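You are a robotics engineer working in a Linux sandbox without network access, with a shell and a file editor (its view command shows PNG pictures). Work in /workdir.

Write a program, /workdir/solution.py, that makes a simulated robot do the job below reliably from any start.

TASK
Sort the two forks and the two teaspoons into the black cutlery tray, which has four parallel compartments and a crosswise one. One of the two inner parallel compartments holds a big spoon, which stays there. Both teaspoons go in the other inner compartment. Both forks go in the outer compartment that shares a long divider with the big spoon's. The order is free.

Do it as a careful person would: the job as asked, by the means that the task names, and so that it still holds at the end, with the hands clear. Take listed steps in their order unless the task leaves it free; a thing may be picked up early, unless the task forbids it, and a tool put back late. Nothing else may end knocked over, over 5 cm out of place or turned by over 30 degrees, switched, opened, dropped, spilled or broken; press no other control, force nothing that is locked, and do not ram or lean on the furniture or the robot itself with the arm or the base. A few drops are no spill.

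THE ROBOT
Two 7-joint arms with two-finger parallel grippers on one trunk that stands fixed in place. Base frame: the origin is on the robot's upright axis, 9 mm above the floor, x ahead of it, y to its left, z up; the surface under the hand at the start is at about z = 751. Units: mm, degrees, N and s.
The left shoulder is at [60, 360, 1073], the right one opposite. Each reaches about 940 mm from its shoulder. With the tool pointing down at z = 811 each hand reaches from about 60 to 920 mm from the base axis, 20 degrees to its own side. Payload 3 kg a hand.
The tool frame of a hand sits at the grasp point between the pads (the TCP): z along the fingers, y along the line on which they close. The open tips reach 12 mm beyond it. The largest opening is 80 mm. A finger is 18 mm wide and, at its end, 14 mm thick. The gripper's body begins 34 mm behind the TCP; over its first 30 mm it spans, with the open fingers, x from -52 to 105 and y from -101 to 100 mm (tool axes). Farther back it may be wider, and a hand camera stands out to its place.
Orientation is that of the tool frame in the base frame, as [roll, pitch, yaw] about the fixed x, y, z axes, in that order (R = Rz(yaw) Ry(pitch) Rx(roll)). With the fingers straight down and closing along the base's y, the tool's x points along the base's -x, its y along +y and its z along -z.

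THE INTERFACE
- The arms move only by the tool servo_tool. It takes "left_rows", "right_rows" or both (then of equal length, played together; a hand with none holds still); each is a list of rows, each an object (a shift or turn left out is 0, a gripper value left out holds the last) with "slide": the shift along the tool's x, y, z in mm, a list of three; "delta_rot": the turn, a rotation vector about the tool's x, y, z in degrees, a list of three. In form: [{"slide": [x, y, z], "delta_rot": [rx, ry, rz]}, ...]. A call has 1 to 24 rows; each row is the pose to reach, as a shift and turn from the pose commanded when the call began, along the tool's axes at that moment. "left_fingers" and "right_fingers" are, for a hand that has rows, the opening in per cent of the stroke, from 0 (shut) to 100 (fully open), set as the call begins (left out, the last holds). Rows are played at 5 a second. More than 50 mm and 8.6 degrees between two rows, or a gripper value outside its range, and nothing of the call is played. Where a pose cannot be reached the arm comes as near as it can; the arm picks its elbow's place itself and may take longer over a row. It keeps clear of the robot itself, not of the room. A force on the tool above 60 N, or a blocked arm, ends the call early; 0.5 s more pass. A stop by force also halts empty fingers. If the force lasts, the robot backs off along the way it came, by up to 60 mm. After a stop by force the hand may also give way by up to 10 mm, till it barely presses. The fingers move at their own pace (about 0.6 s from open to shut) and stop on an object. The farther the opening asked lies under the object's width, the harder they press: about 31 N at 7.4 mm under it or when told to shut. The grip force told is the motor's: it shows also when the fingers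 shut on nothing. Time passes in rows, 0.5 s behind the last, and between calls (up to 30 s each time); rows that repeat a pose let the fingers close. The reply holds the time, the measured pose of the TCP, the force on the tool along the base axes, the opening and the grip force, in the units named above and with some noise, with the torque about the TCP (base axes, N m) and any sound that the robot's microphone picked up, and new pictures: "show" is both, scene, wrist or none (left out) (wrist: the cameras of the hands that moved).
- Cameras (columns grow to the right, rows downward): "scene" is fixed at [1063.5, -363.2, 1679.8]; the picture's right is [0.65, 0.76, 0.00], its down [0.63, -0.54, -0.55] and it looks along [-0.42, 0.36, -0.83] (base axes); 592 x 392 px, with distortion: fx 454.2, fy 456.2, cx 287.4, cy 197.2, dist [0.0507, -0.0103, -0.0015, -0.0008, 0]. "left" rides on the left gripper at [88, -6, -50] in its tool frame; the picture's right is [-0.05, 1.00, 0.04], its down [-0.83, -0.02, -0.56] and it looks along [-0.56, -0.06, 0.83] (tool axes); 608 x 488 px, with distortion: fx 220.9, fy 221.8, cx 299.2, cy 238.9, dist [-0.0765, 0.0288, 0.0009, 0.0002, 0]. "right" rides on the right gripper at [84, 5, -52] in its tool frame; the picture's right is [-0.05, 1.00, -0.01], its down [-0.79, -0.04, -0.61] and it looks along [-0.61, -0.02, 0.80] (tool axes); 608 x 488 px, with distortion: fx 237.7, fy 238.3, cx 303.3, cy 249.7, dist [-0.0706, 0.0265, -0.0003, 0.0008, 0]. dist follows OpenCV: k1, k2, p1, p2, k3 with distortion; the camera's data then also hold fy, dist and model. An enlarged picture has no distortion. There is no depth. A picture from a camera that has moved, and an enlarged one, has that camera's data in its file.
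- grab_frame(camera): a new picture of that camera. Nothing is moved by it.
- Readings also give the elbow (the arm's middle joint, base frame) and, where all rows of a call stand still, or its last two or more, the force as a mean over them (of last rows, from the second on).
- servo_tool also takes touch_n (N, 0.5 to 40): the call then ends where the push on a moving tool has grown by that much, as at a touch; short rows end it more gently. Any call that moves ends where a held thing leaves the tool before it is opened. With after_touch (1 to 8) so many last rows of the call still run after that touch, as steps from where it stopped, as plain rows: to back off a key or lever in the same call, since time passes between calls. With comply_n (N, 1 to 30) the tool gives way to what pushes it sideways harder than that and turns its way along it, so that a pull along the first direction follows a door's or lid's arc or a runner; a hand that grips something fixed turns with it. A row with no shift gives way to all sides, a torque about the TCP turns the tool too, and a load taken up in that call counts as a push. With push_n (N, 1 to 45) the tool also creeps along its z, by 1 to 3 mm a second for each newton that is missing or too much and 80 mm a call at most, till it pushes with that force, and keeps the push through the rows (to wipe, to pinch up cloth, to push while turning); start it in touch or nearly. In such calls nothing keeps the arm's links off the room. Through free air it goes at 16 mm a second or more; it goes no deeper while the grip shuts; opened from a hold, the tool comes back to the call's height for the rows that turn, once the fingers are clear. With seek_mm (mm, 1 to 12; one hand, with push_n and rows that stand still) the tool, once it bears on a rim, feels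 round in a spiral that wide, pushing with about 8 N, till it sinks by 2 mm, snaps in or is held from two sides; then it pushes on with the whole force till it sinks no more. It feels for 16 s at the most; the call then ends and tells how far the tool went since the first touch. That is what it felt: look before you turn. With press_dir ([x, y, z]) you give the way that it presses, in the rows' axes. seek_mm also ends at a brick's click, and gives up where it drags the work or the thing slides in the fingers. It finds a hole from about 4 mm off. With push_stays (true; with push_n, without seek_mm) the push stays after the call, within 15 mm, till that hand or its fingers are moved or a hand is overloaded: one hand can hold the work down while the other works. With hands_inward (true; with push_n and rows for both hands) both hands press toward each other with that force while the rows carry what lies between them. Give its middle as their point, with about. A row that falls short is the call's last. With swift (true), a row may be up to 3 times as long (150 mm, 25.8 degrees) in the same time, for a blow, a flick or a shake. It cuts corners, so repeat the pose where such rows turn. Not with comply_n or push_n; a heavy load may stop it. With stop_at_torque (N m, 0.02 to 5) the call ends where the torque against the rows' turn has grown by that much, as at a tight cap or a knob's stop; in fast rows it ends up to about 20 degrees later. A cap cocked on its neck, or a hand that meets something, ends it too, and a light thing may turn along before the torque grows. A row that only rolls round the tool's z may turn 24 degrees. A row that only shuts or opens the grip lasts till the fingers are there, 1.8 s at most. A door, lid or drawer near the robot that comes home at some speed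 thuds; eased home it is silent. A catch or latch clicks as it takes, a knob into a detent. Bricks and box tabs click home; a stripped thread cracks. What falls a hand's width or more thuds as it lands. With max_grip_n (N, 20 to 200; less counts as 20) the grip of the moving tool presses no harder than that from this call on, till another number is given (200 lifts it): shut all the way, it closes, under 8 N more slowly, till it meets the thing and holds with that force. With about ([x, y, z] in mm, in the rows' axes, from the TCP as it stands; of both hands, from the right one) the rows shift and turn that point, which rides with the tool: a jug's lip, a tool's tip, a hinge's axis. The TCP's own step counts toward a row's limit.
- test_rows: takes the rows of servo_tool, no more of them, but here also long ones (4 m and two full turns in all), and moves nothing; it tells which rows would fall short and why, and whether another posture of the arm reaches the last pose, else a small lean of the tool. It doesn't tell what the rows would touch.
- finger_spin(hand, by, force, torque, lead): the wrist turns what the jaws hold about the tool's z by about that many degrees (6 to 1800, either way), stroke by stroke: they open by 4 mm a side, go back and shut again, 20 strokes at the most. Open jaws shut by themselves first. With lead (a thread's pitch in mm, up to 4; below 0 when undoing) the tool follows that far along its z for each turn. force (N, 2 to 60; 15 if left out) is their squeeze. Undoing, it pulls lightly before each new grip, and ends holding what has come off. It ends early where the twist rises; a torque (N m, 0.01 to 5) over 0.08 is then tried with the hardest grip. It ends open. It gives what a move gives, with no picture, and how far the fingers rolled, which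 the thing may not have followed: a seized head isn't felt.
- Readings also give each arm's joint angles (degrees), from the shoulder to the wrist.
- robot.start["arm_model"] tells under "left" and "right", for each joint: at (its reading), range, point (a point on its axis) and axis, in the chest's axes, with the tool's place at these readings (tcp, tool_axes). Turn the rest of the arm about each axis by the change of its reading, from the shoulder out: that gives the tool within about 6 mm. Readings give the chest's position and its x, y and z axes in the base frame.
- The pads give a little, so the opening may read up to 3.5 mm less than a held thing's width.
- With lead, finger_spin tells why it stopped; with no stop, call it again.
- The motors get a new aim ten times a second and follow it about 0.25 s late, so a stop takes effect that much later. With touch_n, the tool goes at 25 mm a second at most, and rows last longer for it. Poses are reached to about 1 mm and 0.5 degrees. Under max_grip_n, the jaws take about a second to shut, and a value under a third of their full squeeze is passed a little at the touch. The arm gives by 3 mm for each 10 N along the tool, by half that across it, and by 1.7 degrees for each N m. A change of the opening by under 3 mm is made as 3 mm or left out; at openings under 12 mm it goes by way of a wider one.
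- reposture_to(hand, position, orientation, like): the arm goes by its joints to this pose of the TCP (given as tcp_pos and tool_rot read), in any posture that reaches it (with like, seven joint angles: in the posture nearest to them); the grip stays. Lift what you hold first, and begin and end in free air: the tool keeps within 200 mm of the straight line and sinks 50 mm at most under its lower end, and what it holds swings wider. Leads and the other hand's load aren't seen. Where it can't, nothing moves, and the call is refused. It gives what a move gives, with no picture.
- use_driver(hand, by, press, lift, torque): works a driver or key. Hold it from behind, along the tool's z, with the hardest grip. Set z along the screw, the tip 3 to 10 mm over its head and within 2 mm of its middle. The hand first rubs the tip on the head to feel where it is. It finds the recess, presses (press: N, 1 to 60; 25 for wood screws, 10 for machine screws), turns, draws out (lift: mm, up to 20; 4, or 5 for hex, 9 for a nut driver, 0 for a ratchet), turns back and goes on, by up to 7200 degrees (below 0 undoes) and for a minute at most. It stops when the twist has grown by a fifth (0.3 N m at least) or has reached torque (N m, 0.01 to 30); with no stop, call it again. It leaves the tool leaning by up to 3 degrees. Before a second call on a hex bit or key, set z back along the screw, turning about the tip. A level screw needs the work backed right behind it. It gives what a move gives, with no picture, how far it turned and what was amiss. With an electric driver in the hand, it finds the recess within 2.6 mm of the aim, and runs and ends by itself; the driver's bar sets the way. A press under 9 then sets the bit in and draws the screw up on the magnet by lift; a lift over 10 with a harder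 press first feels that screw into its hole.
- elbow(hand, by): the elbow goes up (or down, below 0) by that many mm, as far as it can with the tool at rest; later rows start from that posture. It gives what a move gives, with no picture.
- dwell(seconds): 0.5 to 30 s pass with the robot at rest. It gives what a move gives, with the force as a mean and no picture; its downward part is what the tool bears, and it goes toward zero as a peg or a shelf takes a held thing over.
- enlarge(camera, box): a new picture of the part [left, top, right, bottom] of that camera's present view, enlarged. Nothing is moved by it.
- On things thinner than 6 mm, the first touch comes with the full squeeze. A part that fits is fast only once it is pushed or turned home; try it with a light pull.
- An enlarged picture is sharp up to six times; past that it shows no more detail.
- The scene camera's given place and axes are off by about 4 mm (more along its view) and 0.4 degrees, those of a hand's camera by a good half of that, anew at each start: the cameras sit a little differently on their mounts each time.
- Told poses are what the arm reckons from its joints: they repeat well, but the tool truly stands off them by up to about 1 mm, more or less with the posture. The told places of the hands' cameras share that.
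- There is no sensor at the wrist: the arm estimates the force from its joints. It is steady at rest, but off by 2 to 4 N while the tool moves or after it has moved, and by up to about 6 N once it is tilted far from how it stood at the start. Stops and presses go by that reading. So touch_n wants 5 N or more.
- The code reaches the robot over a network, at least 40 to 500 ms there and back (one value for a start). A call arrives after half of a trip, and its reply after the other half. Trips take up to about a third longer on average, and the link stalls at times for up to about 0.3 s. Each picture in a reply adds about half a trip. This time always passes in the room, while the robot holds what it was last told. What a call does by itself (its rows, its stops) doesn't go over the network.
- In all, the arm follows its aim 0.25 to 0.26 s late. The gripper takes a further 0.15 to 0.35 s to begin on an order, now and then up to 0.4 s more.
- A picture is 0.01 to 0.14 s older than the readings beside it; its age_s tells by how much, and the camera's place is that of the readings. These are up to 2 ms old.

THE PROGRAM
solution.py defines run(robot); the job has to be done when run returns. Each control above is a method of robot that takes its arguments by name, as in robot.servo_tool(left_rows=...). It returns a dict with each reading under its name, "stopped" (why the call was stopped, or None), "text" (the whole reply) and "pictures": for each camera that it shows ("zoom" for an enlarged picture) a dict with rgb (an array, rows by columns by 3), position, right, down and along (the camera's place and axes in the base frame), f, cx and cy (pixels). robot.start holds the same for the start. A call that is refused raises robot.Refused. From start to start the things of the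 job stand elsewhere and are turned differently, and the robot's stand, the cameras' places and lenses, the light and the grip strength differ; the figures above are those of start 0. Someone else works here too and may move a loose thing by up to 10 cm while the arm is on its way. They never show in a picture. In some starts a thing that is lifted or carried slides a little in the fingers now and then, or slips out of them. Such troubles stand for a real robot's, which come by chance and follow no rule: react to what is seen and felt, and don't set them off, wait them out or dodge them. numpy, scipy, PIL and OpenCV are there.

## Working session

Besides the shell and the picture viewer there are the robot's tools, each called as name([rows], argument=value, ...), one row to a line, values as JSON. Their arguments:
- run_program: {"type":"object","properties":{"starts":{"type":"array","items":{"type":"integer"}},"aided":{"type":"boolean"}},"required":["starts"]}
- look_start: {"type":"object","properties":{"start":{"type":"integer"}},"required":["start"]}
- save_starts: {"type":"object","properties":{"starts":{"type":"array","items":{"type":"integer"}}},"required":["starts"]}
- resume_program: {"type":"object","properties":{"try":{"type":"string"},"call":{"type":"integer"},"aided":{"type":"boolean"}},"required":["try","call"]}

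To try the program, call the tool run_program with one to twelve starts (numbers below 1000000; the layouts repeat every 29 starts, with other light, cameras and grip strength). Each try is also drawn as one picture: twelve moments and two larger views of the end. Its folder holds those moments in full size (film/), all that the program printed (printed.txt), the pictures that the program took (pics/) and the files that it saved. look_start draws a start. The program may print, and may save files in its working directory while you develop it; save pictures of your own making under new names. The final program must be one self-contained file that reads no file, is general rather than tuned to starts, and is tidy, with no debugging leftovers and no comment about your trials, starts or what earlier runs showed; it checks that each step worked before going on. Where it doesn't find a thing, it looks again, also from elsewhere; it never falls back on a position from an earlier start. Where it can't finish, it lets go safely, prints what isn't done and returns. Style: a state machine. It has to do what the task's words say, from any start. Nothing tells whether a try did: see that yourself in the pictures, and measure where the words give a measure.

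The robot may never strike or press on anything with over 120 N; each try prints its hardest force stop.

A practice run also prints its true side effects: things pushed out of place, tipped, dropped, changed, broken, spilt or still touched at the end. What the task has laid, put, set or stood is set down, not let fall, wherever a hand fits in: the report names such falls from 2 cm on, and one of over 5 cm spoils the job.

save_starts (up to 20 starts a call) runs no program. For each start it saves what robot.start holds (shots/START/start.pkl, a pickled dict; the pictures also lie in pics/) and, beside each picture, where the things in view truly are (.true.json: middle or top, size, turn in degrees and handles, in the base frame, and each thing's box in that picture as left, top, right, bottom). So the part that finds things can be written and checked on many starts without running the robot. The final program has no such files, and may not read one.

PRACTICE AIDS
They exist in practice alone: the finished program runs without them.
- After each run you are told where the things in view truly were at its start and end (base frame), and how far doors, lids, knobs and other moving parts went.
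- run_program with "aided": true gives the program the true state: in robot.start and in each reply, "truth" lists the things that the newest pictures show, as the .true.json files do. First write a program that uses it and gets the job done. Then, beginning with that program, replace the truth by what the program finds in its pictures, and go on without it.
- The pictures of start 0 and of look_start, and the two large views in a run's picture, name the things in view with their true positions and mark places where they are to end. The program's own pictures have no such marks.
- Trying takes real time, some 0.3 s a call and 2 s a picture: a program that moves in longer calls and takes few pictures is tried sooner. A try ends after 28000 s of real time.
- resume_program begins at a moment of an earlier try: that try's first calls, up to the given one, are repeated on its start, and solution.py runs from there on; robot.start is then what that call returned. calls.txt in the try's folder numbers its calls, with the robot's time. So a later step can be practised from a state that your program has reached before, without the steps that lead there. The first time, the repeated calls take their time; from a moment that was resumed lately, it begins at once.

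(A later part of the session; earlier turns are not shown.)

```bash
cd /workdir && ls && wc -l src/*.py && cat src/a_head.py src/b_view.py src/c_tray.py
```

```text
dev
pics
runs
sets
shots
solution.py
src
start0
view
   87 src/a_head.py
  286 src/b_view.py
  205 src/c_tray.py
  261 src/d_piece.py
  254 src/e_arm.py
  201 src/f_plan.py
  379 src/g_job.py
 1673 total
"""Sort two forks and two teaspoons into a cutlery tray.

The hand cameras survey the table. Shape models of the tray and the cutlery are
fitted to their pictures, each grasp is planned together with its set-down, and
a state machine carries the plans out and checks every step.

Lengths are in mm and angles in degrees. Points are in the table frame: x and y
of the robot's base, and z as the height above the table top.
"""

import copy
import itertools
from dataclasses import dataclass, replace
from enum import Enum, auto
from functools import cache, cached_property

import cv2
import numpy as np
from scipy import ndimage
from scipy.spatial import KDTree
from scipy.spatial.transform import Rotation

UP = np.array([0.0, 0.0, 1.0])
ROUGH_TABLE_HEIGHT = 755.0  # in the base frame; only the middle of the search for it
CARRY_HEIGHT = 86.0         # of a carried piece: over the tray and the bowls
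CLEAR_HEIGHT = 100.0        # of the empty hand when it moves sideways
HANDLE_WIDTH = 6.0          # where a handle is taken
BALANCE_SHARE = 0.01        # that place, in lengths from the middle toward the head
BEST_BITE = 10.0            # how far the fingertips should reach past the handle
GROUND_GAP = 0.8            # between the fingertips and the ground as they shut


def direction(yaw):
    """The level unit vector at this angle from the x axis."""
    angle = np.radians(yaw)
    return np.stack([np.cos(angle), np.sin(angle), np.zeros_like(angle)], -1)


def wrapped(angle, period=360.0):
    return (angle + period / 2) % period - period / 2


def level(point, height=0.0):
    """The point at this height above or under the given one."""
    return np.array([point[0], point[1], height], float)


def apart(points, other):
    """The level distance between points."""
    return np.linalg.norm(np.subtract(points, other)[..., :2], axis=-1)


def line(start, end, spacing):
    count = max(2, int(np.ceil(np.linalg.norm(np.subtract(end, start)) / spacing)) + 1)
    return np.linspace(start, end, count)


# ---------------------------------------------------------------- the gripper

STROKE = 80.0
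TIP = 12.8
PALM = [((-16, -101, -44), (16, 101, -34)),
        ((-24, -104, -64), (24, 104, -44)),
        ((-32, -112, -130), (32, 112, -64)),
        ((-53, -20, -95), (-24, 20, -43)),
        ((-55, -90, -200), (55, 90, -100))]
# Slices of a finger: half its width, its thickness, and from and to along the tool.
FINGER = [(9, 15.2, -6, TIP), (9, 18, -11, -6), (9, 21, -16, -11),
          (9, 24, -21, -16), (11, 26, -34, -21)]
# Where a black pad meets the pale finger at its end, on the camera's side, when open.
PAD_CORNER = np.array([8.75, 48.65, 8.9])


def finger_boxes(opening):
    """Both fingers as boxes (low corner, high corner) in the tool frame."""
    gap = opening / 2
    boxes = []
    for half, thick, back, front in FINGER:
        boxes.append(((-half, gap, back), (half, gap + thick, front)))
        boxes.append(((-half, -gap - thick, back), (half, -gap, front)))
    return boxes


def corners(box):
    return np.array(list(itertools.product(*zip(*box))), float)


# ------------------------------------------------------------------- pictures

def pixels(picture, rays):
    """Where rays from the camera (in base axes) fall in its picture."""
    axes = np.array([picture["right"], picture["down"], picture["along"]], np.float32)
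    local = np.asarray(rays, np.float32) @ axes.T
    depth = np.maximum(local[..., 2], 0.3 * np.hypot(local[..., 0], local[..., 1]) + 1e-6)
    x, y = local[..., 0] / depth, local[..., 1] / depth
    k1, k2, p1, p2, k3 = (float(k) for k in picture.get("dist", np.zeros(5)))
    r2 = x * x + y * y
    gain = np.maximum(1 + r2 * (k1 + r2 * (k2 + r2 * k3)), 0.7)
    column = picture["f"] * (x * gain + 2 * p1 * x * y + p2 * (r2 + 2 * x * x))
    row = picture.get("fy", picture["f"]) * (y * gain + p1 * (r2 + 2 * y * y) + 2 * p2 * x * y)
    return column + picture["cx"], row + picture["cy"]


def lookup(image, column, row, outside=np.nan):
    """Interpolated values of an image at arrays of pixel coordinates."""
    shape, count = np.shape(column), np.size(column)
    maps = [np.resize(np.asarray(a, np.float32), (count // 2048 + 1, 2048)) for a in (column, row)]
    values = cv2.remap(image, *maps, cv2.INTER_LINEAR, borderValue=(outside,) * 4)
    return values.reshape(-1, *image.shape[2:])[:count].reshape(shape + image.shape[2:])


def blurred(image, sigma):
    return cv2.GaussianBlur(image, (0, 0), sigma)


def log_colours(picture):
    return np.log(picture["rgb"].astype(np.float32) + 25)


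class View:
    """A hand camera's picture, redrawn as if the camera looked straight down.

    Colours are logarithmic, and NaN where the picture ends or the gripper hides them.
    """

    FAINT_EDGE = 0.02
    PIXEL = 0.6

    def __init__(self, picture, origin, gripper, height=0.0):
        """origin is the camera's place, and gripper holds rays to the corners of its parts.

        height is that of the things to be looked at.
        """
        self.origin = np.array(origin, float)
        self.focal = float(np.clip((self.origin[2] - height) / self.PIXEL, 40, 1.2 * picture["f"]))
        hidden = np.zeros(picture["rgb"].shape[:2], np.uint8)
        for rays in gripper:
            outline = np.stack(pixels(picture, rays), -1)
            cv2.fillConvexPoly(hidden, cv2.convexHull(outline.astype(np.int32)), 1)
        colours = blurred(log_colours(picture), 0.5 * picture["f"] / self.focal)
        colours[cv2.dilate(hidden, np.ones((13, 13), np.uint8)) > 0] = np.nan

        def drawn(x, y):
            rays = np.stack([x, y, np.full_like(x, -self.focal)], -1)
            return lookup(colours, *pixels(picture, rays))

        coarse = np.meshgrid(*[np.linspace(-1.8, 1.8, 73) * self.focal] * 2)
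        shown = np.isfinite(drawn(*coarse)[..., 0])
        shown[36, 36] = True
        steps = [np.arange(c[shown].min() - 12, c[shown].max() + 12, dtype=np.float32) for c in coarse]
        self.corner = steps[0][0], steps[1][0]
        self.colour = drawn(*np.meshgrid(*steps))
        self.grey = self.colour.mean(-1)

    def project(self, points):
        rays = np.asarray(points, np.float32) - self.origin.astype(np.float32)
        scale = self.focal / np.maximum(-rays[..., 2], 1)
        return rays[..., 0] * scale - self.corner[0], rays[..., 1] * scale - self.corner[1]

    def locate(self, column, row, height):
        """The points at this height that these pixels show."""
        scale = (self.origin[2] - height) / self.focal
        return np.stack([self.origin[0] + (column + self.corner[0]) * scale,
                         self.origin[1] + (row + self.corner[1]) * scale,
                         np.full(np.shape(column), height)], -1)

    def sees(self, points):
        return np.isfinite(lookup(self.grey, *self.project(points)))

    @cached_property
    def detail(self):
        """The fine texture, for matching with other views."""
        return np.nan_to_num(blurred(self.grey, 0.8) - blurred(self.grey, 2.5))

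    @cached_property
    def edges(self):
        """Edge strength (0 to 1) times the cosine and the sine of twice the normal's angle.

        A third layer is 1 wherever the view shows anything.
        """
        smooth = blurred(self.colour, 0.5)
        gx, gy = (np.nan_to_num(cv2.Sobel(smooth, -1, *order, scale=1 / 8))
                  for order in ((1, 0), (0, 1)))
        xx, yy, xy = (blurred((a * b).mean(-1), 0.9) for a, b in ((gx, gx), (gy, gy), (gx, gy)))
        scale = np.sqrt((xx + yy) * cv2.dilate(xx + yy, np.ones((5, 5)))) + self.FAINT_EDGE ** 2
        return np.dstack([(xx - yy) / scale, 2 * xy / scale, np.isfinite(smooth[..., 0])])

    @cached_property
    def streaks(self):
        """Pixels that lie on something straight, and its direction there."""
        strength = np.linalg.norm(blurred(self.edges, 3)[..., :2], axis=-1)
        crest = strength > 0.8 * cv2.dilate(strength, np.ones((5, 5)))
        row, column = (2 * index for index in np.nonzero((crest & (strength > 0.18))[::2, ::2]))
        cosine, sine, _ = blurred(self.edges, 6)[row, column].T
        return column, row, np.degrees(np.arctan2(sine, cosine)) / 2 + 90

    def without(self, lines):
        """A copy of the view with no edges along these level lines."""
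        other = copy.copy(self)
        other.__dict__.pop("streaks", None)
        other.edges = self.edges.copy()
        for ends in lines:
            start, end = np.round(self.project(ends)).T.astype(int).tolist()
            mask = cv2.line(np.zeros(self.grey.shape, np.uint8), start, end, 1, 5) > 0
            span = ends[1] - ends[0]
            own = -direction(2 * np.degrees(np.arctan2(span[1], span[0])))
            other.edges[mask] -= np.maximum(other.edges[mask] @ own, 0)[:, None] * own
        return other


def steepest_rise(profile, places):
    """Where a brightness profile rises most steeply, and by how much per mm."""
    slope = np.gradient(ndimage.gaussian_filter1d(profile, 4), places)
    weights = np.maximum(slope - 0.6 * slope.max(), 1e-12)
    return weights @ places / weights.sum(), slope.max()


def camera_error(shots):
    """How far a hand's camera sits from its told place (tool axes), by the open pads.

    shots holds pictures with the tool's position and rotation. Gives None if the pads'
    borders don't show.
    """
    def palest(y, z):
        face = np.stack(np.broadcast_arrays(PAD_CORNER[0], y, z), -1)
        return np.max([lookup(picture["rgb"].mean(-1, dtype=np.float32),
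                              *pixels(picture, face @ turn.T + place - picture["position"]), 0)
                       for picture, place, turn in shots], 0).mean(1)

    span = np.arange(-7, 7, 0.1)
    y, z = PAD_CORNER[1] + span, PAD_CORNER[2] + span
    found = []
    for side in (1, -1):
        back, back_rise = steepest_rise(palest(side * y[:, None], np.linspace(0, 5, 11)), y)
        pad = side * (back - np.linspace(2, 7, 11))
        tip, tip_rise = steepest_rise(palest(pad, z[:, None]), z)
        if min(back_rise, tip_rise) < 8:
            return None
        found.append((PAD_CORNER[0], side * back, tip))
    picture, place, turn = shots[0]
    told = turn.T @ (picture["position"] - place)
    scale = 2 * PAD_CORNER[1] / (found[0][1] - found[1][1])
    return PAD_CORNER * (1, 0, 1) + scale * (told - np.mean(found, 0)) - told


def table_offset(views):
    """The height at which the views' textures agree best, and how clearly they do."""
    middle = np.mean([view.origin for view in views], 0)
    x, y = np.meshgrid(middle[0] + np.arange(-100, 300, 2.0), middle[1] + np.arange(-270, 270, 2.0))
    heights = np.arange(-40.0, 41.0)
    agreement = []
    for height in heights:
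        plane = np.stack([x, y, np.full_like(x, height)], -1)
        layers = [np.tanh(lookup(v.detail, *v.project(plane), 0) / 0.008) for v in views]
        agreement.append(np.mean([(a * b).mean() for a, b in itertools.combinations(layers, 2)]))
    agreement = np.array(agreement) - np.median(agreement)
    weights = np.maximum(agreement - 0.85 * agreement.max(), 0)
    return float(weights @ heights / weights.sum()), float(agreement.max())


def edges_at(views, points, fewest=1.0):
    """The views' mean edge field at the points, as complex numbers, and whether any sees them."""
    total = sum(lookup(view.edges, *view.project(points), 0) for view in views)
    return (total[..., 0] + 1j * total[..., 1]) / np.maximum(total[..., 2], fewest), total[..., 2] > 0.5


EDGE, DARK_TO_PALE, PALE_LINE = range(3)


def contour_responses(view, points, normals, looks, offsets):
    """How much the picture has each contour point's look, at offsets along its normal."""
    size = ((view.origin[2] - points[:, 2]) / view.focal)[:, None, None]
    across = points[:, None] + normals[:, None] * offsets[:, None] * size
    along = np.cross(UP, normals)[:, None] * size
    colours = np.mean([lookup(view.colour, *view.project(across + step * along))
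                       for step in (-3, -1.5, 0, 1.5, 3)], 0)
    colours = ndimage.gaussian_filter1d(colours, 1.2, axis=1, mode="nearest")
    slope = np.gradient(colours, offsets, axis=1)
    grey = np.pad(colours.mean(-1), ((0, 0), (7, 7)), "edge")
    ridge = grey[:, 7:-7] - np.average(np.sort([grey[:, :-14], grey[:, 14:]], 0), 0, (0.35, 0.65))
    strength = np.choose(looks[:, None], [np.sqrt((slope ** 2).mean(-1)), slope.mean(-1), ridge / 2])
    strength = np.maximum(np.nan_to_num(strength), 0)
    peaked = (strength / (ndimage.maximum_filter1d(strength, 7, axis=1) + 1e-9)) ** 6
    return peaked * strength ** 2 / (strength ** 2 + 0.04 ** 2)


def fit_contour(contour, guess, leeway, views, widths):
    """Pull a model's contour onto the pictures.

    contour(parameters, view) gives points, their normals and their looks. leeway is how
    far each parameter may be off its guess, and widths are the search widths in pixels.
    """
    guess, leeway = np.array(guess, float), np.array(leeway, float)
    scaled = np.zeros(len(guess))
    nudge = 1e-3
    for width in widths:
        offsets = np.arange(-3 * width - 4, 3 * width + 4.1, 0.5)
        responses, slopes = [], []
        for view in views:
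            points, normals, looks = contour(guess + scaled * leeway, view)
            responses.append(contour_responses(view, points, normals, looks, offsets))
            rays = points - view.origin
            moves = np.array([contour(guess + (scaled + step) * leeway, view)[0] - points
                              for step in nudge * np.eye(len(guess))]) / nudge
            moves -= rays * (moves[..., 2] / rays[:, 2])[..., None]
            slopes.append(((moves * normals).sum(-1) * view.focal / -rays[:, 2]).T)
        responses, slopes = np.vstack(responses), np.vstack(slopes)
        change = np.zeros(len(guess))
        for _ in range(12):
            near = responses * np.exp(-0.5 * ((offsets - (slopes @ change)[:, None]) / width) ** 2)
            stiffness = slopes.T @ (slopes * near.sum(1)[:, None]) / (2 * width) ** 2
            pull = slopes.T @ (near @ offsets) / (2 * width) ** 2
            change = np.linalg.solve(stiffness + np.eye(len(guess)), pull - scaled)
        scaled += change
    return guess + scaled * leeway


# ------------------------------------------------------- bowls, jars and lids

# The rim heights and radii that are looked for: lids, jars, bowls.
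ROUND_THINGS = [((8,), range(28, 38, 2)),
                (range(46, 62, 4), range(26, 38, 2)),
                (range(64, 84, 3), range(54, 70, 2))]
SPOKES = direction(np.arange(0.0, 360.0, 6.0))


def ring_score(field, radius):
    """For each cell of an edge field, how well a circle about it is supported."""
    steps = np.arange(-int(radius) - 2, int(radius) + 3)
    offset = steps + 1j * steps[:, None]
    ring = np.exp(-0.5 * ((abs(offset) - radius) / 0.6) ** 2)
    ring = ring / ring.sum() * np.exp(2j * np.angle(offset))
    return (cv2.filter2D(field.real, -1, ring.real.astype(np.float32))
            + cv2.filter2D(field.imag, -1, ring.imag.astype(np.float32)))


def rim_support(views, middle, radius):
    """How well most of this circle is supported in the view that shows it worst."""
    supports = []
    for view in views:
        field, seen = edges_at([view], middle + radius * SPOKES)
        if seen.mean() > 0.35:
            supports.append(np.percentile((field / (SPOKES @ (1, 1j, 0)) ** 2).real[seen], 40))
    return min(supports) * (1.0 if len(supports) > 1 else 0.6) if supports else 0.0


def find_rims(views, around):
    """The rims of the bowls, jars and lids around a place, each as its middle and radius."""
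    cell = 2.0
    steps = np.arange(-280, 281, cell)
    x, y = np.meshgrid(around[0] + steps, around[1] + steps)
    circles = []
    for heights, radii in ROUND_THINGS:
        for height in heights:
            plane = np.stack([x, y, np.full_like(x, height)], -1)
            field, _ = edges_at(views, plane, 1.5)
            for radius in radii:
                score = ring_score(field, radius / cell)
                peaks = (score > 0.15) & (score == cv2.dilate(score, np.ones((9, 9))))
                circles += [(rim_support(views, middle, radius), middle, radius) for middle in plane[peaks]]
    rims = []
    for support, middle, radius in sorted(circles, key=lambda circle: -circle[0]):
        if support > 0.3 and all(apart(middle, other) > radius for other, _ in rims):
            rims.append((middle, radius))
    return rims


def round_tops(rims):
    """Points all over the tops of the things with these rims, a little on the safe side."""
    return [level(middle, max(middle[2], 1.2 * radius * (middle[2] > 20)) + 2) + ring * SPOKES
            for middle, radius in rims for ring in np.arange(radius + 3, 0, -10)]


# ------------------------------------------------------------------- the tray

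TRAY_SUPPORT = 0.7  # from here on, a fitted tray is the real one


@dataclass(frozen=True)
class Tray:
    """The tray. Its own x runs along the four lanes toward the crosswise compartment.

    The lanes are numbered 0 to 3 along its own y.
    """

    x: float
    y: float
    yaw: float
    length: float
    width: float
    height: float

    # The dividers' places and height, as shares of the tray's size.
    LANE_SHARE = 0.2365
    CROSS_SHARE = 0.291
    DIVIDER_SHARE = 0.93
    FLOOR = 4.0
    RIM = 6.0
    WALL = 13.0

    @property
    def middle(self):
        return np.array([self.x, self.y, 0.0])

    @property
    def axes(self):
        return np.array([direction(self.yaw), direction(self.yaw + 90), UP])

    @property
    def lane_width(self):
        return self.LANE_SHARE * self.width

    @property
    def lane_ends(self):
        return -self.length / 2 + self.WALL, self.CROSS_SHARE * self.length - 2

    def lane_middle(self, lane):
        return np.array([np.mean(self.lane_ends), (lane - 1.5) * self.lane_width, self.FLOOR])

    def to_table(self, points):
        return np.asarray(points) @ self.axes + self.middle

    def to_tray(self, points):
        return (np.asarray(points) - self.middle) @ self.axes.T

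    def covers(self, points, margin=0.0):
        local = abs(self.to_tray(points))
        return (local[..., 0] < self.length / 2 + margin) & (local[..., 1] < self.width / 2 + margin)

    def ground(self, point):
        """The height of what lies under a point: the tray's floor or the table."""
        return self.FLOOR if self.covers(point, -self.RIM) else 0.0

    def lane_of(self, piece):
        """The lane that the piece lies in from end to end, or None."""
        spine = self.to_tray(piece.spine())
        start, end = self.lane_ends
        if spine[:, 0].min() < start - 10 or spine[:, 0].max() > end + 8:
            return None
        lanes = np.floor(np.clip(spine[:, 1] / self.lane_width + 2, 0, 3.5))
        inside = self.covers(piece.spine()).all() and spine[:, 2].mean() < 0.75 * self.height
        return int(lanes[0]) if inside and np.ptp(lanes) == 0 else None

    def dividers(self):
        """The dividers' tops, each as its two ends in the tray's frame."""
        top, cross = self.DIVIDER_SHARE * self.height, self.CROSS_SHARE * self.length
        back, side = self.RIM - self.length / 2, self.width / 2 - self.RIM
        long = [[(back, y, top), (cross, y, top)] for y in self.lane_width * np.arange(-1, 2)]
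        return np.array(long + [[(cross, -side, top), (cross, side, top)]])

    def border(self, inset, height):
        """The four sides, anticlockwise, each as its two ends in the tray's frame."""
        x, y = self.length / 2 - inset, self.width / 2 - inset
        ends = np.array([(x, -y, height), (x, y, height), (-x, y, height), (-x, -y, height)])
        return np.stack([ends, np.roll(ends, -1, 0)], 1)

    def wall_tops(self):
        """Points all over the tops of the rim and the dividers."""
        lines = [*self.border(0, self.height), *self.border(self.RIM, self.height),
                 *self.border(self.WALL - 2, self.height / 2),
                 *(self.dividers() + (1.5, 1.5, 0)), *(self.dividers() - (1.5, 1.5, 0))]
        return self.to_table(np.vstack([line(start, end, 6) for start, end in lines]))

    def top_lines(self):
        """The lines of the rim and the dividers that could pass for a handle's edges."""
        return self.to_table([*self.border(1, self.height), *self.border(self.RIM - 1, self.height),
                              *self.dividers()])

    def outer_sides(self, view):
        """Which sides show their rim against the background, hiding their outer wall."""
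        x, y, z = self.to_tray(view.origin)
        beyond = np.array([x, y, -x, -y]) - np.array([self.length, self.width] * 2) / 2
        return beyond < 0.1 * (z - self.height)

    def contour(self, sides):
        """Points, normals and looks, by line, of the dividers and these sides of the rim.

        The rim's points take turns between its outer and its inner edge.
        """
        lines = np.concatenate([self.dividers() - 0.5 * UP, self.border(0, self.height - 2)[sides]])
        spans = lines[:, 1] - lines[:, 0]
        normals = np.cross(spans, UP) / np.linalg.norm(spans, axis=1, keepdims=True)
        points = lines[:, :1] + spans[:, None] * np.linspace(0.07, 0.93, 36)[:, None]
        points[4:, ::2] += UP - self.RIM * normals[4:, None]
        looks = np.where(np.arange(len(lines)) < 4, PALE_LINE, DARK_TO_PALE)
        return (self.to_table(points).reshape(-1, 3), np.repeat(normals @ self.axes, 36, 0),
                np.repeat(looks, 36))

    def fitted(self, views, leeway, widths):
        def contour(values, view):
            return Tray(*values).contour(self.outer_sides(view))

        guess = (self.x, self.y, self.yaw, self.length, self.width, self.height)
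        return Tray(*fit_contour(contour, guess, leeway, views, widths))

    def adjusted(self, views):
        """The tray, shifted by the little that makes it agree with these views."""
        return self.fitted(views, (3, 3, 1, 1, 1, 1), (4, 2.5, 1.5))

    def support(self, views):
        """How well the pictures show the tray's lines, the weaker ones counting most (0 to 1)."""
        total, count = np.zeros(8), np.zeros(8)
        offsets = np.arange(-6, 6.1, 0.5)
        for view in views:
            sides = self.outer_sides(view)
            points, normals, looks = self.contour(sides)
            found = contour_responses(view, points, normals, looks, offsets)[:, abs(offsets) <= 2.5]
            shown = np.concatenate([np.ones(4, bool), sides])
            total[shown] += found.max(1).reshape(-1, 36).sum(1)
            count[shown] += view.sees(points).reshape(-1, 36).sum(1)
        shares = total[count > 5] / count[count > 5]
        return float(np.exp(np.log(shares + 0.01).mean())) if len(shares) > 2 else 0.0


def dark_rectangles(views):
    """The darkest patches of about the tray's size, as middle, angle and the sides' lengths."""
    cell = 3.0
    x, y = np.meshgrid(np.arange(200, 1200, cell), np.arange(-650, 650, cell))
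    plane = np.stack([x, y, np.full_like(x, 48)], -1)
    dark, seen = np.zeros(x.shape, np.float32), np.zeros(x.shape, np.float32)
    for view in views:
        grey = lookup(view.grey, *view.project(plane))
        black, pale = np.nanpercentile(grey, (3, 90))
        dark += np.nan_to_num(np.clip(1.4 * (pale - grey) / (pale - black), 0, 1))
        seen += np.isfinite(grey)
    dark = (blurred(dark, 1) + 0.02 * blurred(dark, 8) + 1e-4) / (blurred(seen, 1) + 0.02 * blurred(seen, 8) + 3e-4)
    broad = cv2.blur(dark, (100, 100))
    steps = np.arange(-85, 86)
    for _ in range(2):
        row, column = np.unravel_index(broad.argmax(), broad.shape)
        cv2.circle(broad, (int(column), int(row)), 50, 0, -1)

        def borders(angle):
            """The contrast, middle and length of the dark stretch along this direction."""
            places = np.add.outer(steps, 1j * steps[50:-50]) * np.exp(1j * np.radians(angle))
            slope = np.gradient(lookup(dark, column + places.real, row + places.imag, 0).mean(1))
            gap = (steps - steps[:, None]) * cell
            contrast = (slope[:, None] - slope) * (gap > 250) * (gap < 420)
            first, last = np.unravel_index(contrast.argmax(), contrast.shape)
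            return contrast.max(), (steps[first] + steps[last]) * cell / 2 * direction(angle), gap[first, last]

        angle = max(range(90), key=lambda angle: borders(angle)[0] + borders(angle + 90)[0])
        _, shifts, sides = zip(borders(angle), borders(angle + 90))
        yield plane[row, column] + sum(shifts), angle, sides


def nearest_views(views, point):
    return sorted(views, key=lambda view: apart(view.origin, point))[:4]


def find_tray(views, known=None):
    """The tray as the pictures show it, or None.

    A known tray is looked for at its old place first, and keeps its size and its rough direction.
    """
    def fit(guess, leeway):
        near = nearest_views(views, guess.middle)
        tray = guess.fitted(near, leeway, (8, 5, 3, 2, 2, 1.5))
        return tray.support(near), tray

    if known:
        near = nearest_views(views, known.middle)
        tray = known.adjusted(near)
        if tray.support(near) > TRAY_SUPPORT:
            return tray
    fits = []
    for middle, angle, sides in dark_rectangles(views):
        if known:
            guess = replace(known, x=middle[0], y=middle[1], yaw=known.yaw + wrapped(angle - known.yaw, 90))
            fits.append(fit(guess, (15, 15, 4, 2, 2, 1.5)))
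            continue
        for turn in (0, 180):
            guess = Tray(*middle[:2], angle + turn + 90 * np.argmax(sides), max(sides), min(sides), 50)
            fits.append(fit(guess, (15, 15, 4, 15, 15, 3)))
    support, tray = max(fits, key=lambda pair: pair[0])
    return tray if support > TRAY_SUPPORT else None
```

```bash
cd /workdir && cat src/d_piece.py src/e_arm.py
```

```text
# ---------------------------------------------------------------- the cutlery

class Kind:
    """A kind of cutlery: its range of lengths and its shape, in shares of its length.

    A piece's own x runs from its middle toward its head, and its z up from what it lies on.
    Probes are points at which edges of a given direction are looked for. They come in
    groups: five on the outline, and three beside it that should find nothing.
    """

    def __init__(self, name, lengths, profile, shoulders, tines=()):
        """profile lists x, half the width and the height; tines lists their y."""
        self.name, self.lengths = name, lengths
        self.profile = np.array(profile).T

        def on_tines(*places):
            return [(x, side * y, self.height(x), -1) for x in places for y in tines for side in (1, -1)]

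        tip, widest = self.half_width(0.49), self.half_width(0.3)
        groups = [
            self.sides(-0.47, -0.22, 8),
            self.sides(-0.18, shoulders[0] - 0.05, 8),
            [(x, y, z, 1j * np.sign(c.imag)) for x, y, z, c in self.sides(*shoulders, 6)],
            self.sides(shoulders[1] + 0.03, 0.48, 8) + on_tines(0.29, 0.37, 0.45),
            [(-0.499, y, 0.01, 1) for y in (-0.008, 0, 0.008)]
            + (on_tines(0.487) or [(0.492, y, self.height(0.5), 1) for y in (-0.015, 0, 0.015)]),
            [(x, y, 0.01, -1) for x in np.linspace(-0.64, -0.52, 5) for y in (-0.026, 0.026)],
            [(x, y * tip, self.height(0.5), -1) for x in (0.51, 0.55, 0.59) for y in (-0.9, -0.3, 0.3, 0.9)],
            [(x, y * widest, 0.04, -1) for x in np.linspace(-0.1, 0.06, 5) for y in (-1, 1)],
        ]
        probes = np.array([probe for group in groups for probe in group], np.complex64)
        self.probes, self.directions = probes[:, :3].real, probes[:, 3]
        self.groups = np.repeat(np.eye(len(groups), dtype=np.float32), [len(g) for g in groups], 0)

    def half_width(self, x):
        return np.interp(x, self.profile[0], self.profile[1])

    def height(self, x):
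        return np.interp(x, self.profile[0], self.profile[2])

    def sides(self, start, end, count):
        """Probes on both sides of a stretch of the outline."""
        probes = []
        for x in np.linspace(start, end, count):
            flare = (self.half_width(x + 0.012) - self.half_width(x - 0.012)) / 0.024
            for side in (1, -1):
                normal = complex(-flare, side)
                probes.append((x, side * self.half_width(x), self.height(x), (normal / abs(normal)) ** 2))
        return probes

    def scores(self, poses, views, claimed=None, parts=slice(None)):
        """How well the views show these parts of a piece at each pose (0 to 1).

        Edges on the claimed outline, which belong to other pieces, don't count.
        """
        points = posed(self.probes, poses)
        field, seen = edges_at(views, points)
        turn = np.exp(2j * np.radians(poses[:, 3:4])).astype(np.complex64)
        directions = np.where(abs(wrapped(poses[:, 5:6])) < 90, self.directions, self.directions.conj())
        support = (field * np.conj(directions * turn)).real
        for view in views if claimed is not None else ():
            mine, theirs = (np.stack(view.project(p), -1) for p in (points, claimed))
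            support[np.linalg.norm(mine[..., None, :] - theirs, axis=-1).min(-1) < 3] = 0
        counts = np.maximum(seen @ self.groups, 0.6 * self.groups.sum(0))
        end, neck, shoulders, head, tips, past_end, past_head, flanks = np.maximum(support @ self.groups / counts, 0).T
        evidence = [end - 0.8 * past_end, neck - 0.5 * flanks, shoulders, head - 0.8 * past_head]
        return np.exp(np.log(np.maximum(evidence, 0) + 0.02)[parts].mean(0)) * (0.85 + 0.3 * tips)


def posed(own, poses):
    """Own points of a piece at each of the poses (x, y, z, yaw, slope, roll, length)."""
    poses = np.asarray(poses, np.float32)
    yaw, slope, roll = np.exp(1j * np.radians(poses[:, 3:6])).T[..., None]
    x, y, z = np.asarray(own, np.float32).T
    section = (y + 1j * (z - ROLL_AXIS)) * roll
    side = (x + 1j * (section.imag + ROLL_AXIS)) * slope
    plan = (side.real + 1j * section.real) * yaw
    return poses[:, None, :3] + poses[:, None, 6:] * np.stack([plan.real, plan.imag, side.imag], -1)


LEAD_SCORE = 0.3   # from here on, what looks like a piece from afar is worth a closer look
SURE_SCORE = 0.41  # from here on, what looks like a piece from close by is one
ROLL_AXIS = 0.04   # its height in a piece, as a share of the length
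SPOON_PROFILE = [(-0.5, 0.008, 0.011), (-0.48, 0.027, 0.01), (-0.42, 0.029, 0.007),
                 (-0.29, 0.026, 0.021), (0, 0.016, 0.075), (0.14, 0.012, 0.093),
                 (0.17, 0.02, 0.085), (0.215, 0.068, 0.078), (0.27, 0.096, 0.074),
                 (0.335, 0.104, 0.072), (0.415, 0.088, 0.072), (0.47, 0.055, 0.072),
                 (0.5, 0.014, 0.072)]
FORK_PROFILE = [(-0.5, 0.008, 0.013), (-0.48, 0.026, 0.011), (-0.43, 0.027, 0.008),
                (-0.26, 0.024, 0.019), (0, 0.014, 0.05), (0.07, 0.012, 0.06),
                (0.11, 0.018, 0.06), (0.17, 0.047, 0.047), (0.22, 0.061, 0.028),
                (0.265, 0.061, 0.013), (0.33, 0.061, 0.005), (0.38, 0.06, 0.018),
                (0.5, 0.058, 0.106)]
FORK = Kind("fork", (174, 218), FORK_PROFILE, (0.115, 0.2), tines=(0.018, 0.05))
TEASPOON = Kind("teaspoon", (128, 152), SPOON_PROFILE, (0.18, 0.265))
BIG_SPOON = Kind("big spoon", (174, 204), SPOON_PROFILE, (0.18, 0.265))


@dataclass(frozen=True)
class Piece:
    """A piece of cutlery. z is that of its ground under its middle; slope lifts its head."""

    kind: Kind
    x: float
    y: float
    z: float
    yaw: float
    slope: float
    roll: float
    length: float
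    score: float = 0.0

    @property
    def pose(self):
        return np.array([self.x, self.y, self.z, self.yaw, self.slope, self.roll, self.length])

    @property
    def middle(self):
        return self.pose[:3]

    def points(self, shares, side):
        shares = np.atleast_1d(shares)
        own = np.stack([shares, side * self.kind.half_width(shares), self.kind.height(shares)], -1)
        return posed(own, [self.pose])[0].astype(float)

    def spine(self, shares=tuple(np.linspace(-0.5, 0.5, 21))):
        return self.points(shares, 0)

    def outline(self):
        return np.vstack([self.points(np.linspace(-0.5, 0.5, 80), side) for side in (1, -1)])

    def shifted(self, by):
        return replace(self, x=self.x + by[0], y=self.y + by[1])

    def in_sight(self, views):
        """Whether the views show both ends of the piece, and what lies beyond them."""
        return edges_at(views, self.spine((-0.56, -0.5, 0.3, 0.5, 0.56)))[1].all()

    def fitted(self, views, leeway, partly=False):
        """The pose near this one that the views support best.

        leeway is how far it may be off: along, across, in z, yaw, slope, roll and length.
        With partly, the parts of it that are out of sight don't count.
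        """
        basis = np.diag(np.array(leeway, float))
        basis[:2, :3] = leeway[0] * direction(self.yaw), leeway[1] * direction(self.yaw + 90)
        seen = edges_at(views, posed(self.kind.probes, [self.pose])[0])[1]
        parts = (seen @ self.kind.groups > 0.5 * self.kind.groups.sum(0))[:4]
        if not (partly and parts.any()):
            parts = slice(None)
        random = np.random.default_rng(0)
        mean, spread = np.zeros(7), np.eye(7)
        for _ in range(10):
            steps = np.vstack([np.zeros(7), mean, random.multivariate_normal(mean, spread, 200)])
            poses = self.pose + steps @ basis
            poses[:, 6] = np.clip(poses[:, 6], *self.kind.lengths)
            scores = self.kind.scores(poses, views, parts=parts)
            order = np.argsort(0.002 * (steps ** 2).sum(1) - scores)
            mean, spread = steps[order[:12]].mean(0), 0.2 * spread + np.cov(steps[order[:16]].T)
        return Piece(self.kind, *poses[order[0]], float(scores[order[0]]))

    def resting(self, views, ground, face_up):
        """The pose near this one that the views support best, lying on level ground on this face."""
        piece = replace(self, z=ground, slope=0, roll=0)
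        if not face_up:
            piece = replace(piece, slope=-4.5, roll=180)
            piece = replace(piece, z=2 * ground + 1 - piece.spine()[:, 2].min())
        return piece.fitted(views, (4, 1.5, 0.5, 1, 0, 8, 6))

    def ranged(self, view, views):
        """Of the poses that look like this one in the view, the one that all views support best."""
        heights = np.arange(0.0, 81.0, 4.0)[:, None]
        end, head = (view.origin + (point - view.origin) * (view.origin[2] - heights) / (view.origin[2] - point[2])
                     for point in self.spine((-0.4, 0.2)))
        spans, heads = (head - end[:, None]).reshape(-1, 3), np.tile(head, (len(end), 1))
        poses = []
        for roll in (0, 45, -45, 135, -135, 180):
            rise = (self.kind.height(0.2) - self.kind.height(-0.4)) * np.cos(np.radians(roll))
            slope = np.arctan2(spans[:, 2], np.hypot(*spans[:, :2].T)) - np.arctan2(rise, 0.6)
            batch = np.column_stack([np.zeros_like(spans), np.degrees(np.arctan2(spans[:, 1], spans[:, 0])),
                                     np.degrees(slope), np.full(len(spans), roll),
                                     np.clip(np.linalg.norm(spans, axis=1) / 0.6, *self.kind.lengths)])
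            batch[:, :3] = heads - posed([(0.2, 0, self.kind.height(0.2))], batch)[:, 0]
            poses.append(batch)
        poses = np.vstack(poses)
        scores = self.kind.scores(poses, views)
        return Piece(self.kind, *poses[scores.argmax()], float(scores.max()))


def lying(kind, z=0.0, slope=0.0, roll=0.0):
    """A template for pieces of this kind that lie this way, wherever they are."""
    return Piece(kind, 0, 0, z, 0, slope, roll, np.mean(kind.lengths))


def guess_pieces(view, template, within):
    """The likeliest poses in one view for a piece that lies like the template."""
    column, row, yaw = view.streaks
    middles = view.locate(column, row, template.spine(0.0)[0, 2])
    keep = within(middles) & (np.linalg.norm(middles - view.origin, axis=1) < 1.5 * view.origin[2])
    turns = np.array([-2.5, 0, 2.5, 177.5, 180, 182.5])
    poses = np.tile(template.pose, (keep.sum() * len(turns), 1))
    poses[:, :2] = np.repeat(middles[keep, :2], len(turns), 0)
    poses[:, 3] = (yaw[keep, None] + turns).ravel()
    scores = template.kind.scores(poses, [view]) if keep.any() else np.zeros(1)
    guesses = []
    while len(guesses) < 5 and scores.max() > 0.17:
        best = poses[scores.argmax()]
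        guesses.append(Piece(template.kind, *best, float(scores.max())))
        alike = abs(wrapped(poses[:, 3] - best[3])) < 15
        scores[alike & (apart(poses, best) < 15)] = 0
    return guesses


def same_pose(a, b):
    gaps = np.linalg.norm(a.spine((-0.5, 0.5)) - b.spine((-0.5, 0.5)), axis=1)
    return a.kind is b.kind and a.roll == b.roll and gaps.max() < 6


def find_pieces(views, templates, within, threshold, any_height=False):
    """The pieces that the views show within a region, the clearest first."""
    guesses = [guess.ranged(view, views) if any_height else guess
               for view in views for template in templates
               for guess in guess_pieces(view, template, within)]
    distinct = []
    for guess in sorted(guesses, key=lambda piece: -piece.score):
        if len(distinct) < 40 and not any(same_pose(guess, other) for other in distinct):
            distinct.append(guess)
    fits = []
    for guess in distinct:
        near = [view for view in views if view.sees(guess.spine()).mean() > 0.6]
        near = sorted(near, key=lambda view: np.linalg.norm(view.origin - guess.middle))[:3]
        if near:
            leeway = (5, 2, 3, 2, 3, 12, 8) if any_height else (5, 2, 1.5, 2, 0.7, 4, 8)
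            fits.append((guess.fitted(near, leeway), near))
    pieces, claimed = [], None
    while fits:
        scores = [fit.kind.scores(fit.pose[None], near, claimed)[0] for fit, near in fits]
        if max(scores) < threshold:
            break
        fit, near = fits.pop(int(np.argmax(scores)))
        claimed = fit.outline() if claimed is None else np.vstack([claimed, fit.outline()])
        if fit.in_sight(near):
            pieces.append(replace(fit, score=float(max(scores))))
    return pieces


def find_on_table(views, tray, within, threshold):
    """The forks and teaspoons that lie flat on the table within a region."""
    return find_pieces(views, [lying(FORK), lying(TEASPOON)],
                       lambda points: within(points) & ~tray.covers(points), threshold)


def find_anyhow(views, tray, within):
    """The pieces within a region, be they in the tray, across its walls or leaning on them."""
    lines = tray.adjusted(views).top_lines()
    templates = [lying(kind, z, slope) for kind in (FORK, TEASPOON)
                 for z, slope in ((Tray.FLOOR, 0), (42, 0), (28, 20), (28, -20))]
    return find_pieces([view.without(lines) for view in views], templates + [lying(BIG_SPOON, Tray.FLOOR)],
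                       within, SURE_SCORE, any_height=True)


# ------------------------------------------------------------------- the arms

@dataclass(frozen=True)
class Pose:
    """A pose of the tool. At no roll and no pitch the fingers point straight down.

    heading points from the camera toward the fingers and counts whole turns of the
    wrist. Roll leans the hand along its closing line; pitch raises the camera's side.
    """

    x: float
    y: float
    z: float
    heading: float
    roll: float = 0.0
    pitch: float = 0.0

    @property
    def values(self):
        return np.array([self.x, self.y, self.z, self.heading, self.roll, self.pitch], float)

    @property
    def place(self):
        return self.values[:3]

    @property
    def turn(self):
        angles = (self.heading, -self.roll, self.pitch)
        return Rotation.from_euler("ZXY", angles, degrees=True).as_matrix() * (-1, 1, -1)

    def raised(self, by):
        return replace(self, z=self.z + by)

    def shifted(self, by):
        return Pose(*(self.place + by), self.heading, self.roll, self.pitch)


class Arm:
    """One arm with its gripper and camera. readings is shared with the other arm."""

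    SPARE_REACH = 7.0
    MOST_ROWS = 24
    MOST_TURN = 7.0

    def __init__(self, robot, name, readings):
        self.robot, self.name, self.readings = robot, name, readings
        self.side = 1 if name == "left" else -1
        self.table_seen = self.table_felt = ROUGH_TABLE_HEIGHT
        self.camera_error = np.zeros(3)

        model = robot.start["arm_model"][name]
        shoulder, _, _, elbow, _, wrist, _ = np.array(model["point"])
        self.shoulder = readings["chest position"] + shoulder @ np.array(readings["chest axes"])
        self.reach = np.linalg.norm(elbow - shoulder) + np.linalg.norm(wrist - elbow) - self.SPARE_REACH
        x, y, z = np.array(model["tool_axes"]) @ (wrist - model["tcp"])
        self.wrist_aside, self.wrist_behind = np.hypot(x, y), -z
        self.twist_sense = -np.sign(np.dot(model["axis"][6], model["tool_axes"][2]))
        self.twist_range = np.sort(self.twist_sense * np.array(model["range"][6]))
        self.easy_posture = list(model["at"])

        place, turn = self.base_pose
        self.camera = dict(robot.start["pictures"][name])
        self.camera["position"] = (self.camera["position"] - place) @ turn
        self.camera.update({axis: self.camera[axis] @ turn for axis in ("right", "down", "along")})
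        lens = self.camera["position"]
        self.body = PALM + [(lens - (14, 19, 34), lens + (28, 19, 10)), ((24, -19, -95), lens + (0, 19, -12))]
        self.body_corners = np.vstack([corners(box) for box in self.body])

    def reading(self, what):
        return self.readings[f"{self.name}_{what}"]

    @property
    def width(self):
        return self.reading("width")

    @property
    def base_pose(self):
        turn = Rotation.from_euler("xyz", self.reading("tool_rot"), degrees=True)
        return np.array(self.reading("tcp_pos"), float), turn.as_matrix()

    @property
    def pose(self):
        place, turn = self.base_pose
        heading, lean, pitch = Rotation.from_matrix(turn * (-1, 1, -1)).as_euler("ZXY", degrees=True)
        rough = self.bearing(place) + self.twist_sense * self.reading("joint angles")[6]
        return Pose(*(place - self.table_felt * UP), rough + wrapped(heading - rough), -lean, pitch)

    # What the arm can reach.

    def bearing(self, point):
        return np.degrees(np.arctan2(point[1] - self.shoulder[1], point[0] - self.shoulder[0]))

    def overreach(self, pose):
        """By how much the wrist would be too far from the shoulder; below 0 it is in reach."""
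        x, y, z = (self.shoulder - self.table_felt * UP - pose.place) @ pose.turn
        return np.hypot(np.hypot(x, y) - self.wrist_aside, z + self.wrist_behind) - self.reach

    def in_reach(self, pose, spare=0.0):
        """The pose, drawn toward the shoulder as far as needed."""
        for _ in range(3):
            pose = pose.shifted(-direction(self.bearing(pose.place)) * max(self.overreach(pose) + spare, 0))
        return pose

    def twisted_to(self, pose, spare=0.0):
        """The pose with its heading in the wrist's range, or None if it has none there."""
        bearing = self.bearing(pose.place - self.wrist_behind * pose.turn[:, 2])
        twist = wrapped(pose.heading - bearing - self.twist_range.mean())
        if abs(twist) > np.ptp(self.twist_range) / 2 - 12 - spare - 0.4 * np.hypot(pose.roll, pose.pitch):
            return None
        return replace(pose, heading=bearing + self.twist_range.mean() + twist)

    def lowest(self, pose, opening, tops, margin):
        """How low the tool may come down at this pose and shut, clear of the table and the tops.

        margin is the room to be left beside the fingers' sloping backs.
        """
        turn = pose.turn
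        local = (tops[apart(tops, pose.place) < 170] - pose.place) @ turn
        up = np.where(abs(turn[2]) < 1e-6, 1e-6, turn[2])
        lift = 8 - pose.z - (self.body_corners @ up).min()
        tips, *backs = [((low[0], -high[1], low[2]), high) for low, high in finger_boxes(opening)[::2]]
        for boxes, aside, under in ((self.body, 5, 2), ([tips], 2, 0.5), (backs, margin, 0.5)):
            low, high = np.array(boxes, float).transpose(1, 0, 2)[:, :, None]
            first, second = (low - (aside, aside, 0) - local) / up, (high + (aside, aside, 0) - local) / up
            enter, leave = np.minimum(first, second).max(-1), np.maximum(first, second).min(-1)
            lift = max(lift, under - enter[enter < leave].min(initial=np.inf))
        return pose.z + lift

    # Moving.

    def order(self, control, **arguments):
        """Call a control that moves the arm. Tells whether it ran to its end."""
        try:
            reply = control(**arguments)
        except self.robot.Refused as refusal:
            print(f"A move of the {self.name} arm was refused: {refusal}")
            return False
        self.readings.update(reply)
        return not reply["stopped"]

    def play(self, poses, opening=None, **options):
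        """One call of the servo through these poses."""
        now = self.pose
        rows = [{"slide": ((pose.place - now.place) @ now.turn).tolist(),
                 "delta_rot": Rotation.from_matrix(now.turn.T @ pose.turn).as_rotvec(degrees=True).tolist()}
                for pose in poses]
        if opening is not None:
            options[f"{self.name}_fingers"] = float(np.clip(100 * opening / STROKE, 0, 100))
        return self.order(self.robot.servo_tool, **{f"{self.name}_rows": rows}, **options)

    def move(self, goal, step=40.0, **options):
        """Go straight to the goal, by so many mm a row. Tells whether the tool got there."""
        start = self.pose.values
        way = goal.values - start
        count = int(max(np.linalg.norm(way[:3]) / step, abs(way[3:]).sum() / self.MOST_TURN)) + 1
        poses = [self.in_reach(Pose(*(start + way * share))) for share in np.arange(1, count + 1) / count]
        poses += poses[-1:] * (2 if step > 5 else 0)
        for first in range(0, len(poses), self.MOST_ROWS):
            batch = poses[first:first + self.MOST_ROWS]
            if not self.play(batch, **options):
                return False
            miss = self.pose.values - batch[-1].values
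            if np.linalg.norm(miss[:3]) > 5 or abs(miss[3:]).max() > 3:
                return False
        return True

    def grip(self, opening):
        """Set the opening, and wait for the fingers."""
        self.play([self.pose] * 4, opening)

    def rise(self, height):
        """Go straight up to this height, if the tool is below it."""
        return self.pose.z > height - 2 or self.move(replace(self.pose, z=height), 15.0)

    def travel(self, goal, opening=None):
        """Bring the hand to a pose in free air, changing the posture if it has to."""
        self.rise(CLEAR_HEIGHT)
        contorted = abs(np.subtract(self.reading("joint angles"), self.easy_posture)[:3:2]).max() > 75
        if not contorted and self.move(goal, opening=opening):
            return True
        self.untangle()
        return self.move(goal, opening=opening)

    def untangle(self):
        """Go back to an easy posture, well above the table."""
        self.rise(220.0)
        place = [self.shoulder[0] + 480, self.shoulder[1], self.table_felt + 300]
        self.order(self.robot.reposture_to, hand=self.name, position=[float(value) for value in place],
                   orientation=[180.0, 0.0, 180.0], like=self.easy_posture)

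    def park(self):
        goal = Pose(self.shoulder[0] + 460, self.shoulder[1] + self.side * 130, 310, 0, 0, 8)
        if np.linalg.norm(self.pose.place - goal.place) > 70:
            self.travel(goal, STROKE)

    # Looking.

    def shot(self):
        """A picture from the hand's camera, with the tool's position and rotation."""
        return self.robot.grab_frame(camera=self.name)["pictures"][self.name], *self.base_pose

    def close_up(self, points):
        """An enlarged shot of the part of the picture that shows these points."""
        pose = self.pose
        found = np.array(pixels(self.camera, (points - pose.place) @ pose.turn - self.camera["position"]))
        size = np.array(self.camera["rgb"].shape[1::-1])
        low = np.clip(found.min(1), 0, size - 100)
        high = np.clip(found.max(1), low + 100, size)
        reply = self.robot.enlarge(camera=self.name, box=[int(value) for value in (*low, *high)])
        return reply["pictures"]["zoom"], *self.base_pose

    def view(self, shot, height=0.0):
        picture, place, turn = shot
        origin = picture["position"] + turn @ self.camera_error
        gripper = [corners(box) @ turn.T + place - origin for box in finger_boxes(self.width) + PALM[:1]]
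        return View(picture, origin - self.table_seen * UP, gripper, height)

    def calibrate(self, shots):
        """Find the camera's true place on the hand, and the table's height, from survey shots."""
        error = camera_error(shots)
        if error is not None:
            self.camera_error = error
        offset, clarity = table_offset([self.view(shot) for shot in shots[1:]])
        if clarity > 0.02:
            self.table_seen += offset
            self.table_felt += offset

    def stands(self, target, height, heading):
        """Two poses side by side from which the camera, at this height, has the target in view."""
        pose = Pose(*level(target, height) - 0.12 * height * direction(heading), heading, 0, 18)
        pose = self.twisted_to(pose.shifted(-pose.turn @ self.camera["position"]), 8)
        return pose and [pose.shifted(aside * direction(heading + 90)) for aside in (50, -50)]

    def look_twice(self, target, height, yaw, region, opening=STROKE):
        """Two wide and two close views of a region, if possible looking along the line at yaw."""
        now = self.pose
        options = []
        for turn in range(0, 360, 30):
            stands = self.stands(target, height, yaw + turn)
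            if stands:
                cost = (max(0, *(self.overreach(stand) + 12 for stand in stands))
                        + 0.3 * abs(wrapped(turn, 180)) + 0.12 * abs(stands[0].heading - now.heading))
                options.append((cost, stands))
        _, stands = min(options, key=lambda option: option[0])
        far = max(stands, key=self.overreach)
        stands = [stand.shifted(self.in_reach(far, 12).place - far.place) for stand in stands]
        wide, close = [], []
        for stand in sorted(stands, key=lambda stand: np.linalg.norm(stand.place - now.place)):
            self.travel(stand, opening)
            wide.append(self.view(self.shot()))
            close.append(self.view(self.close_up(region)))
        return wide, close
```

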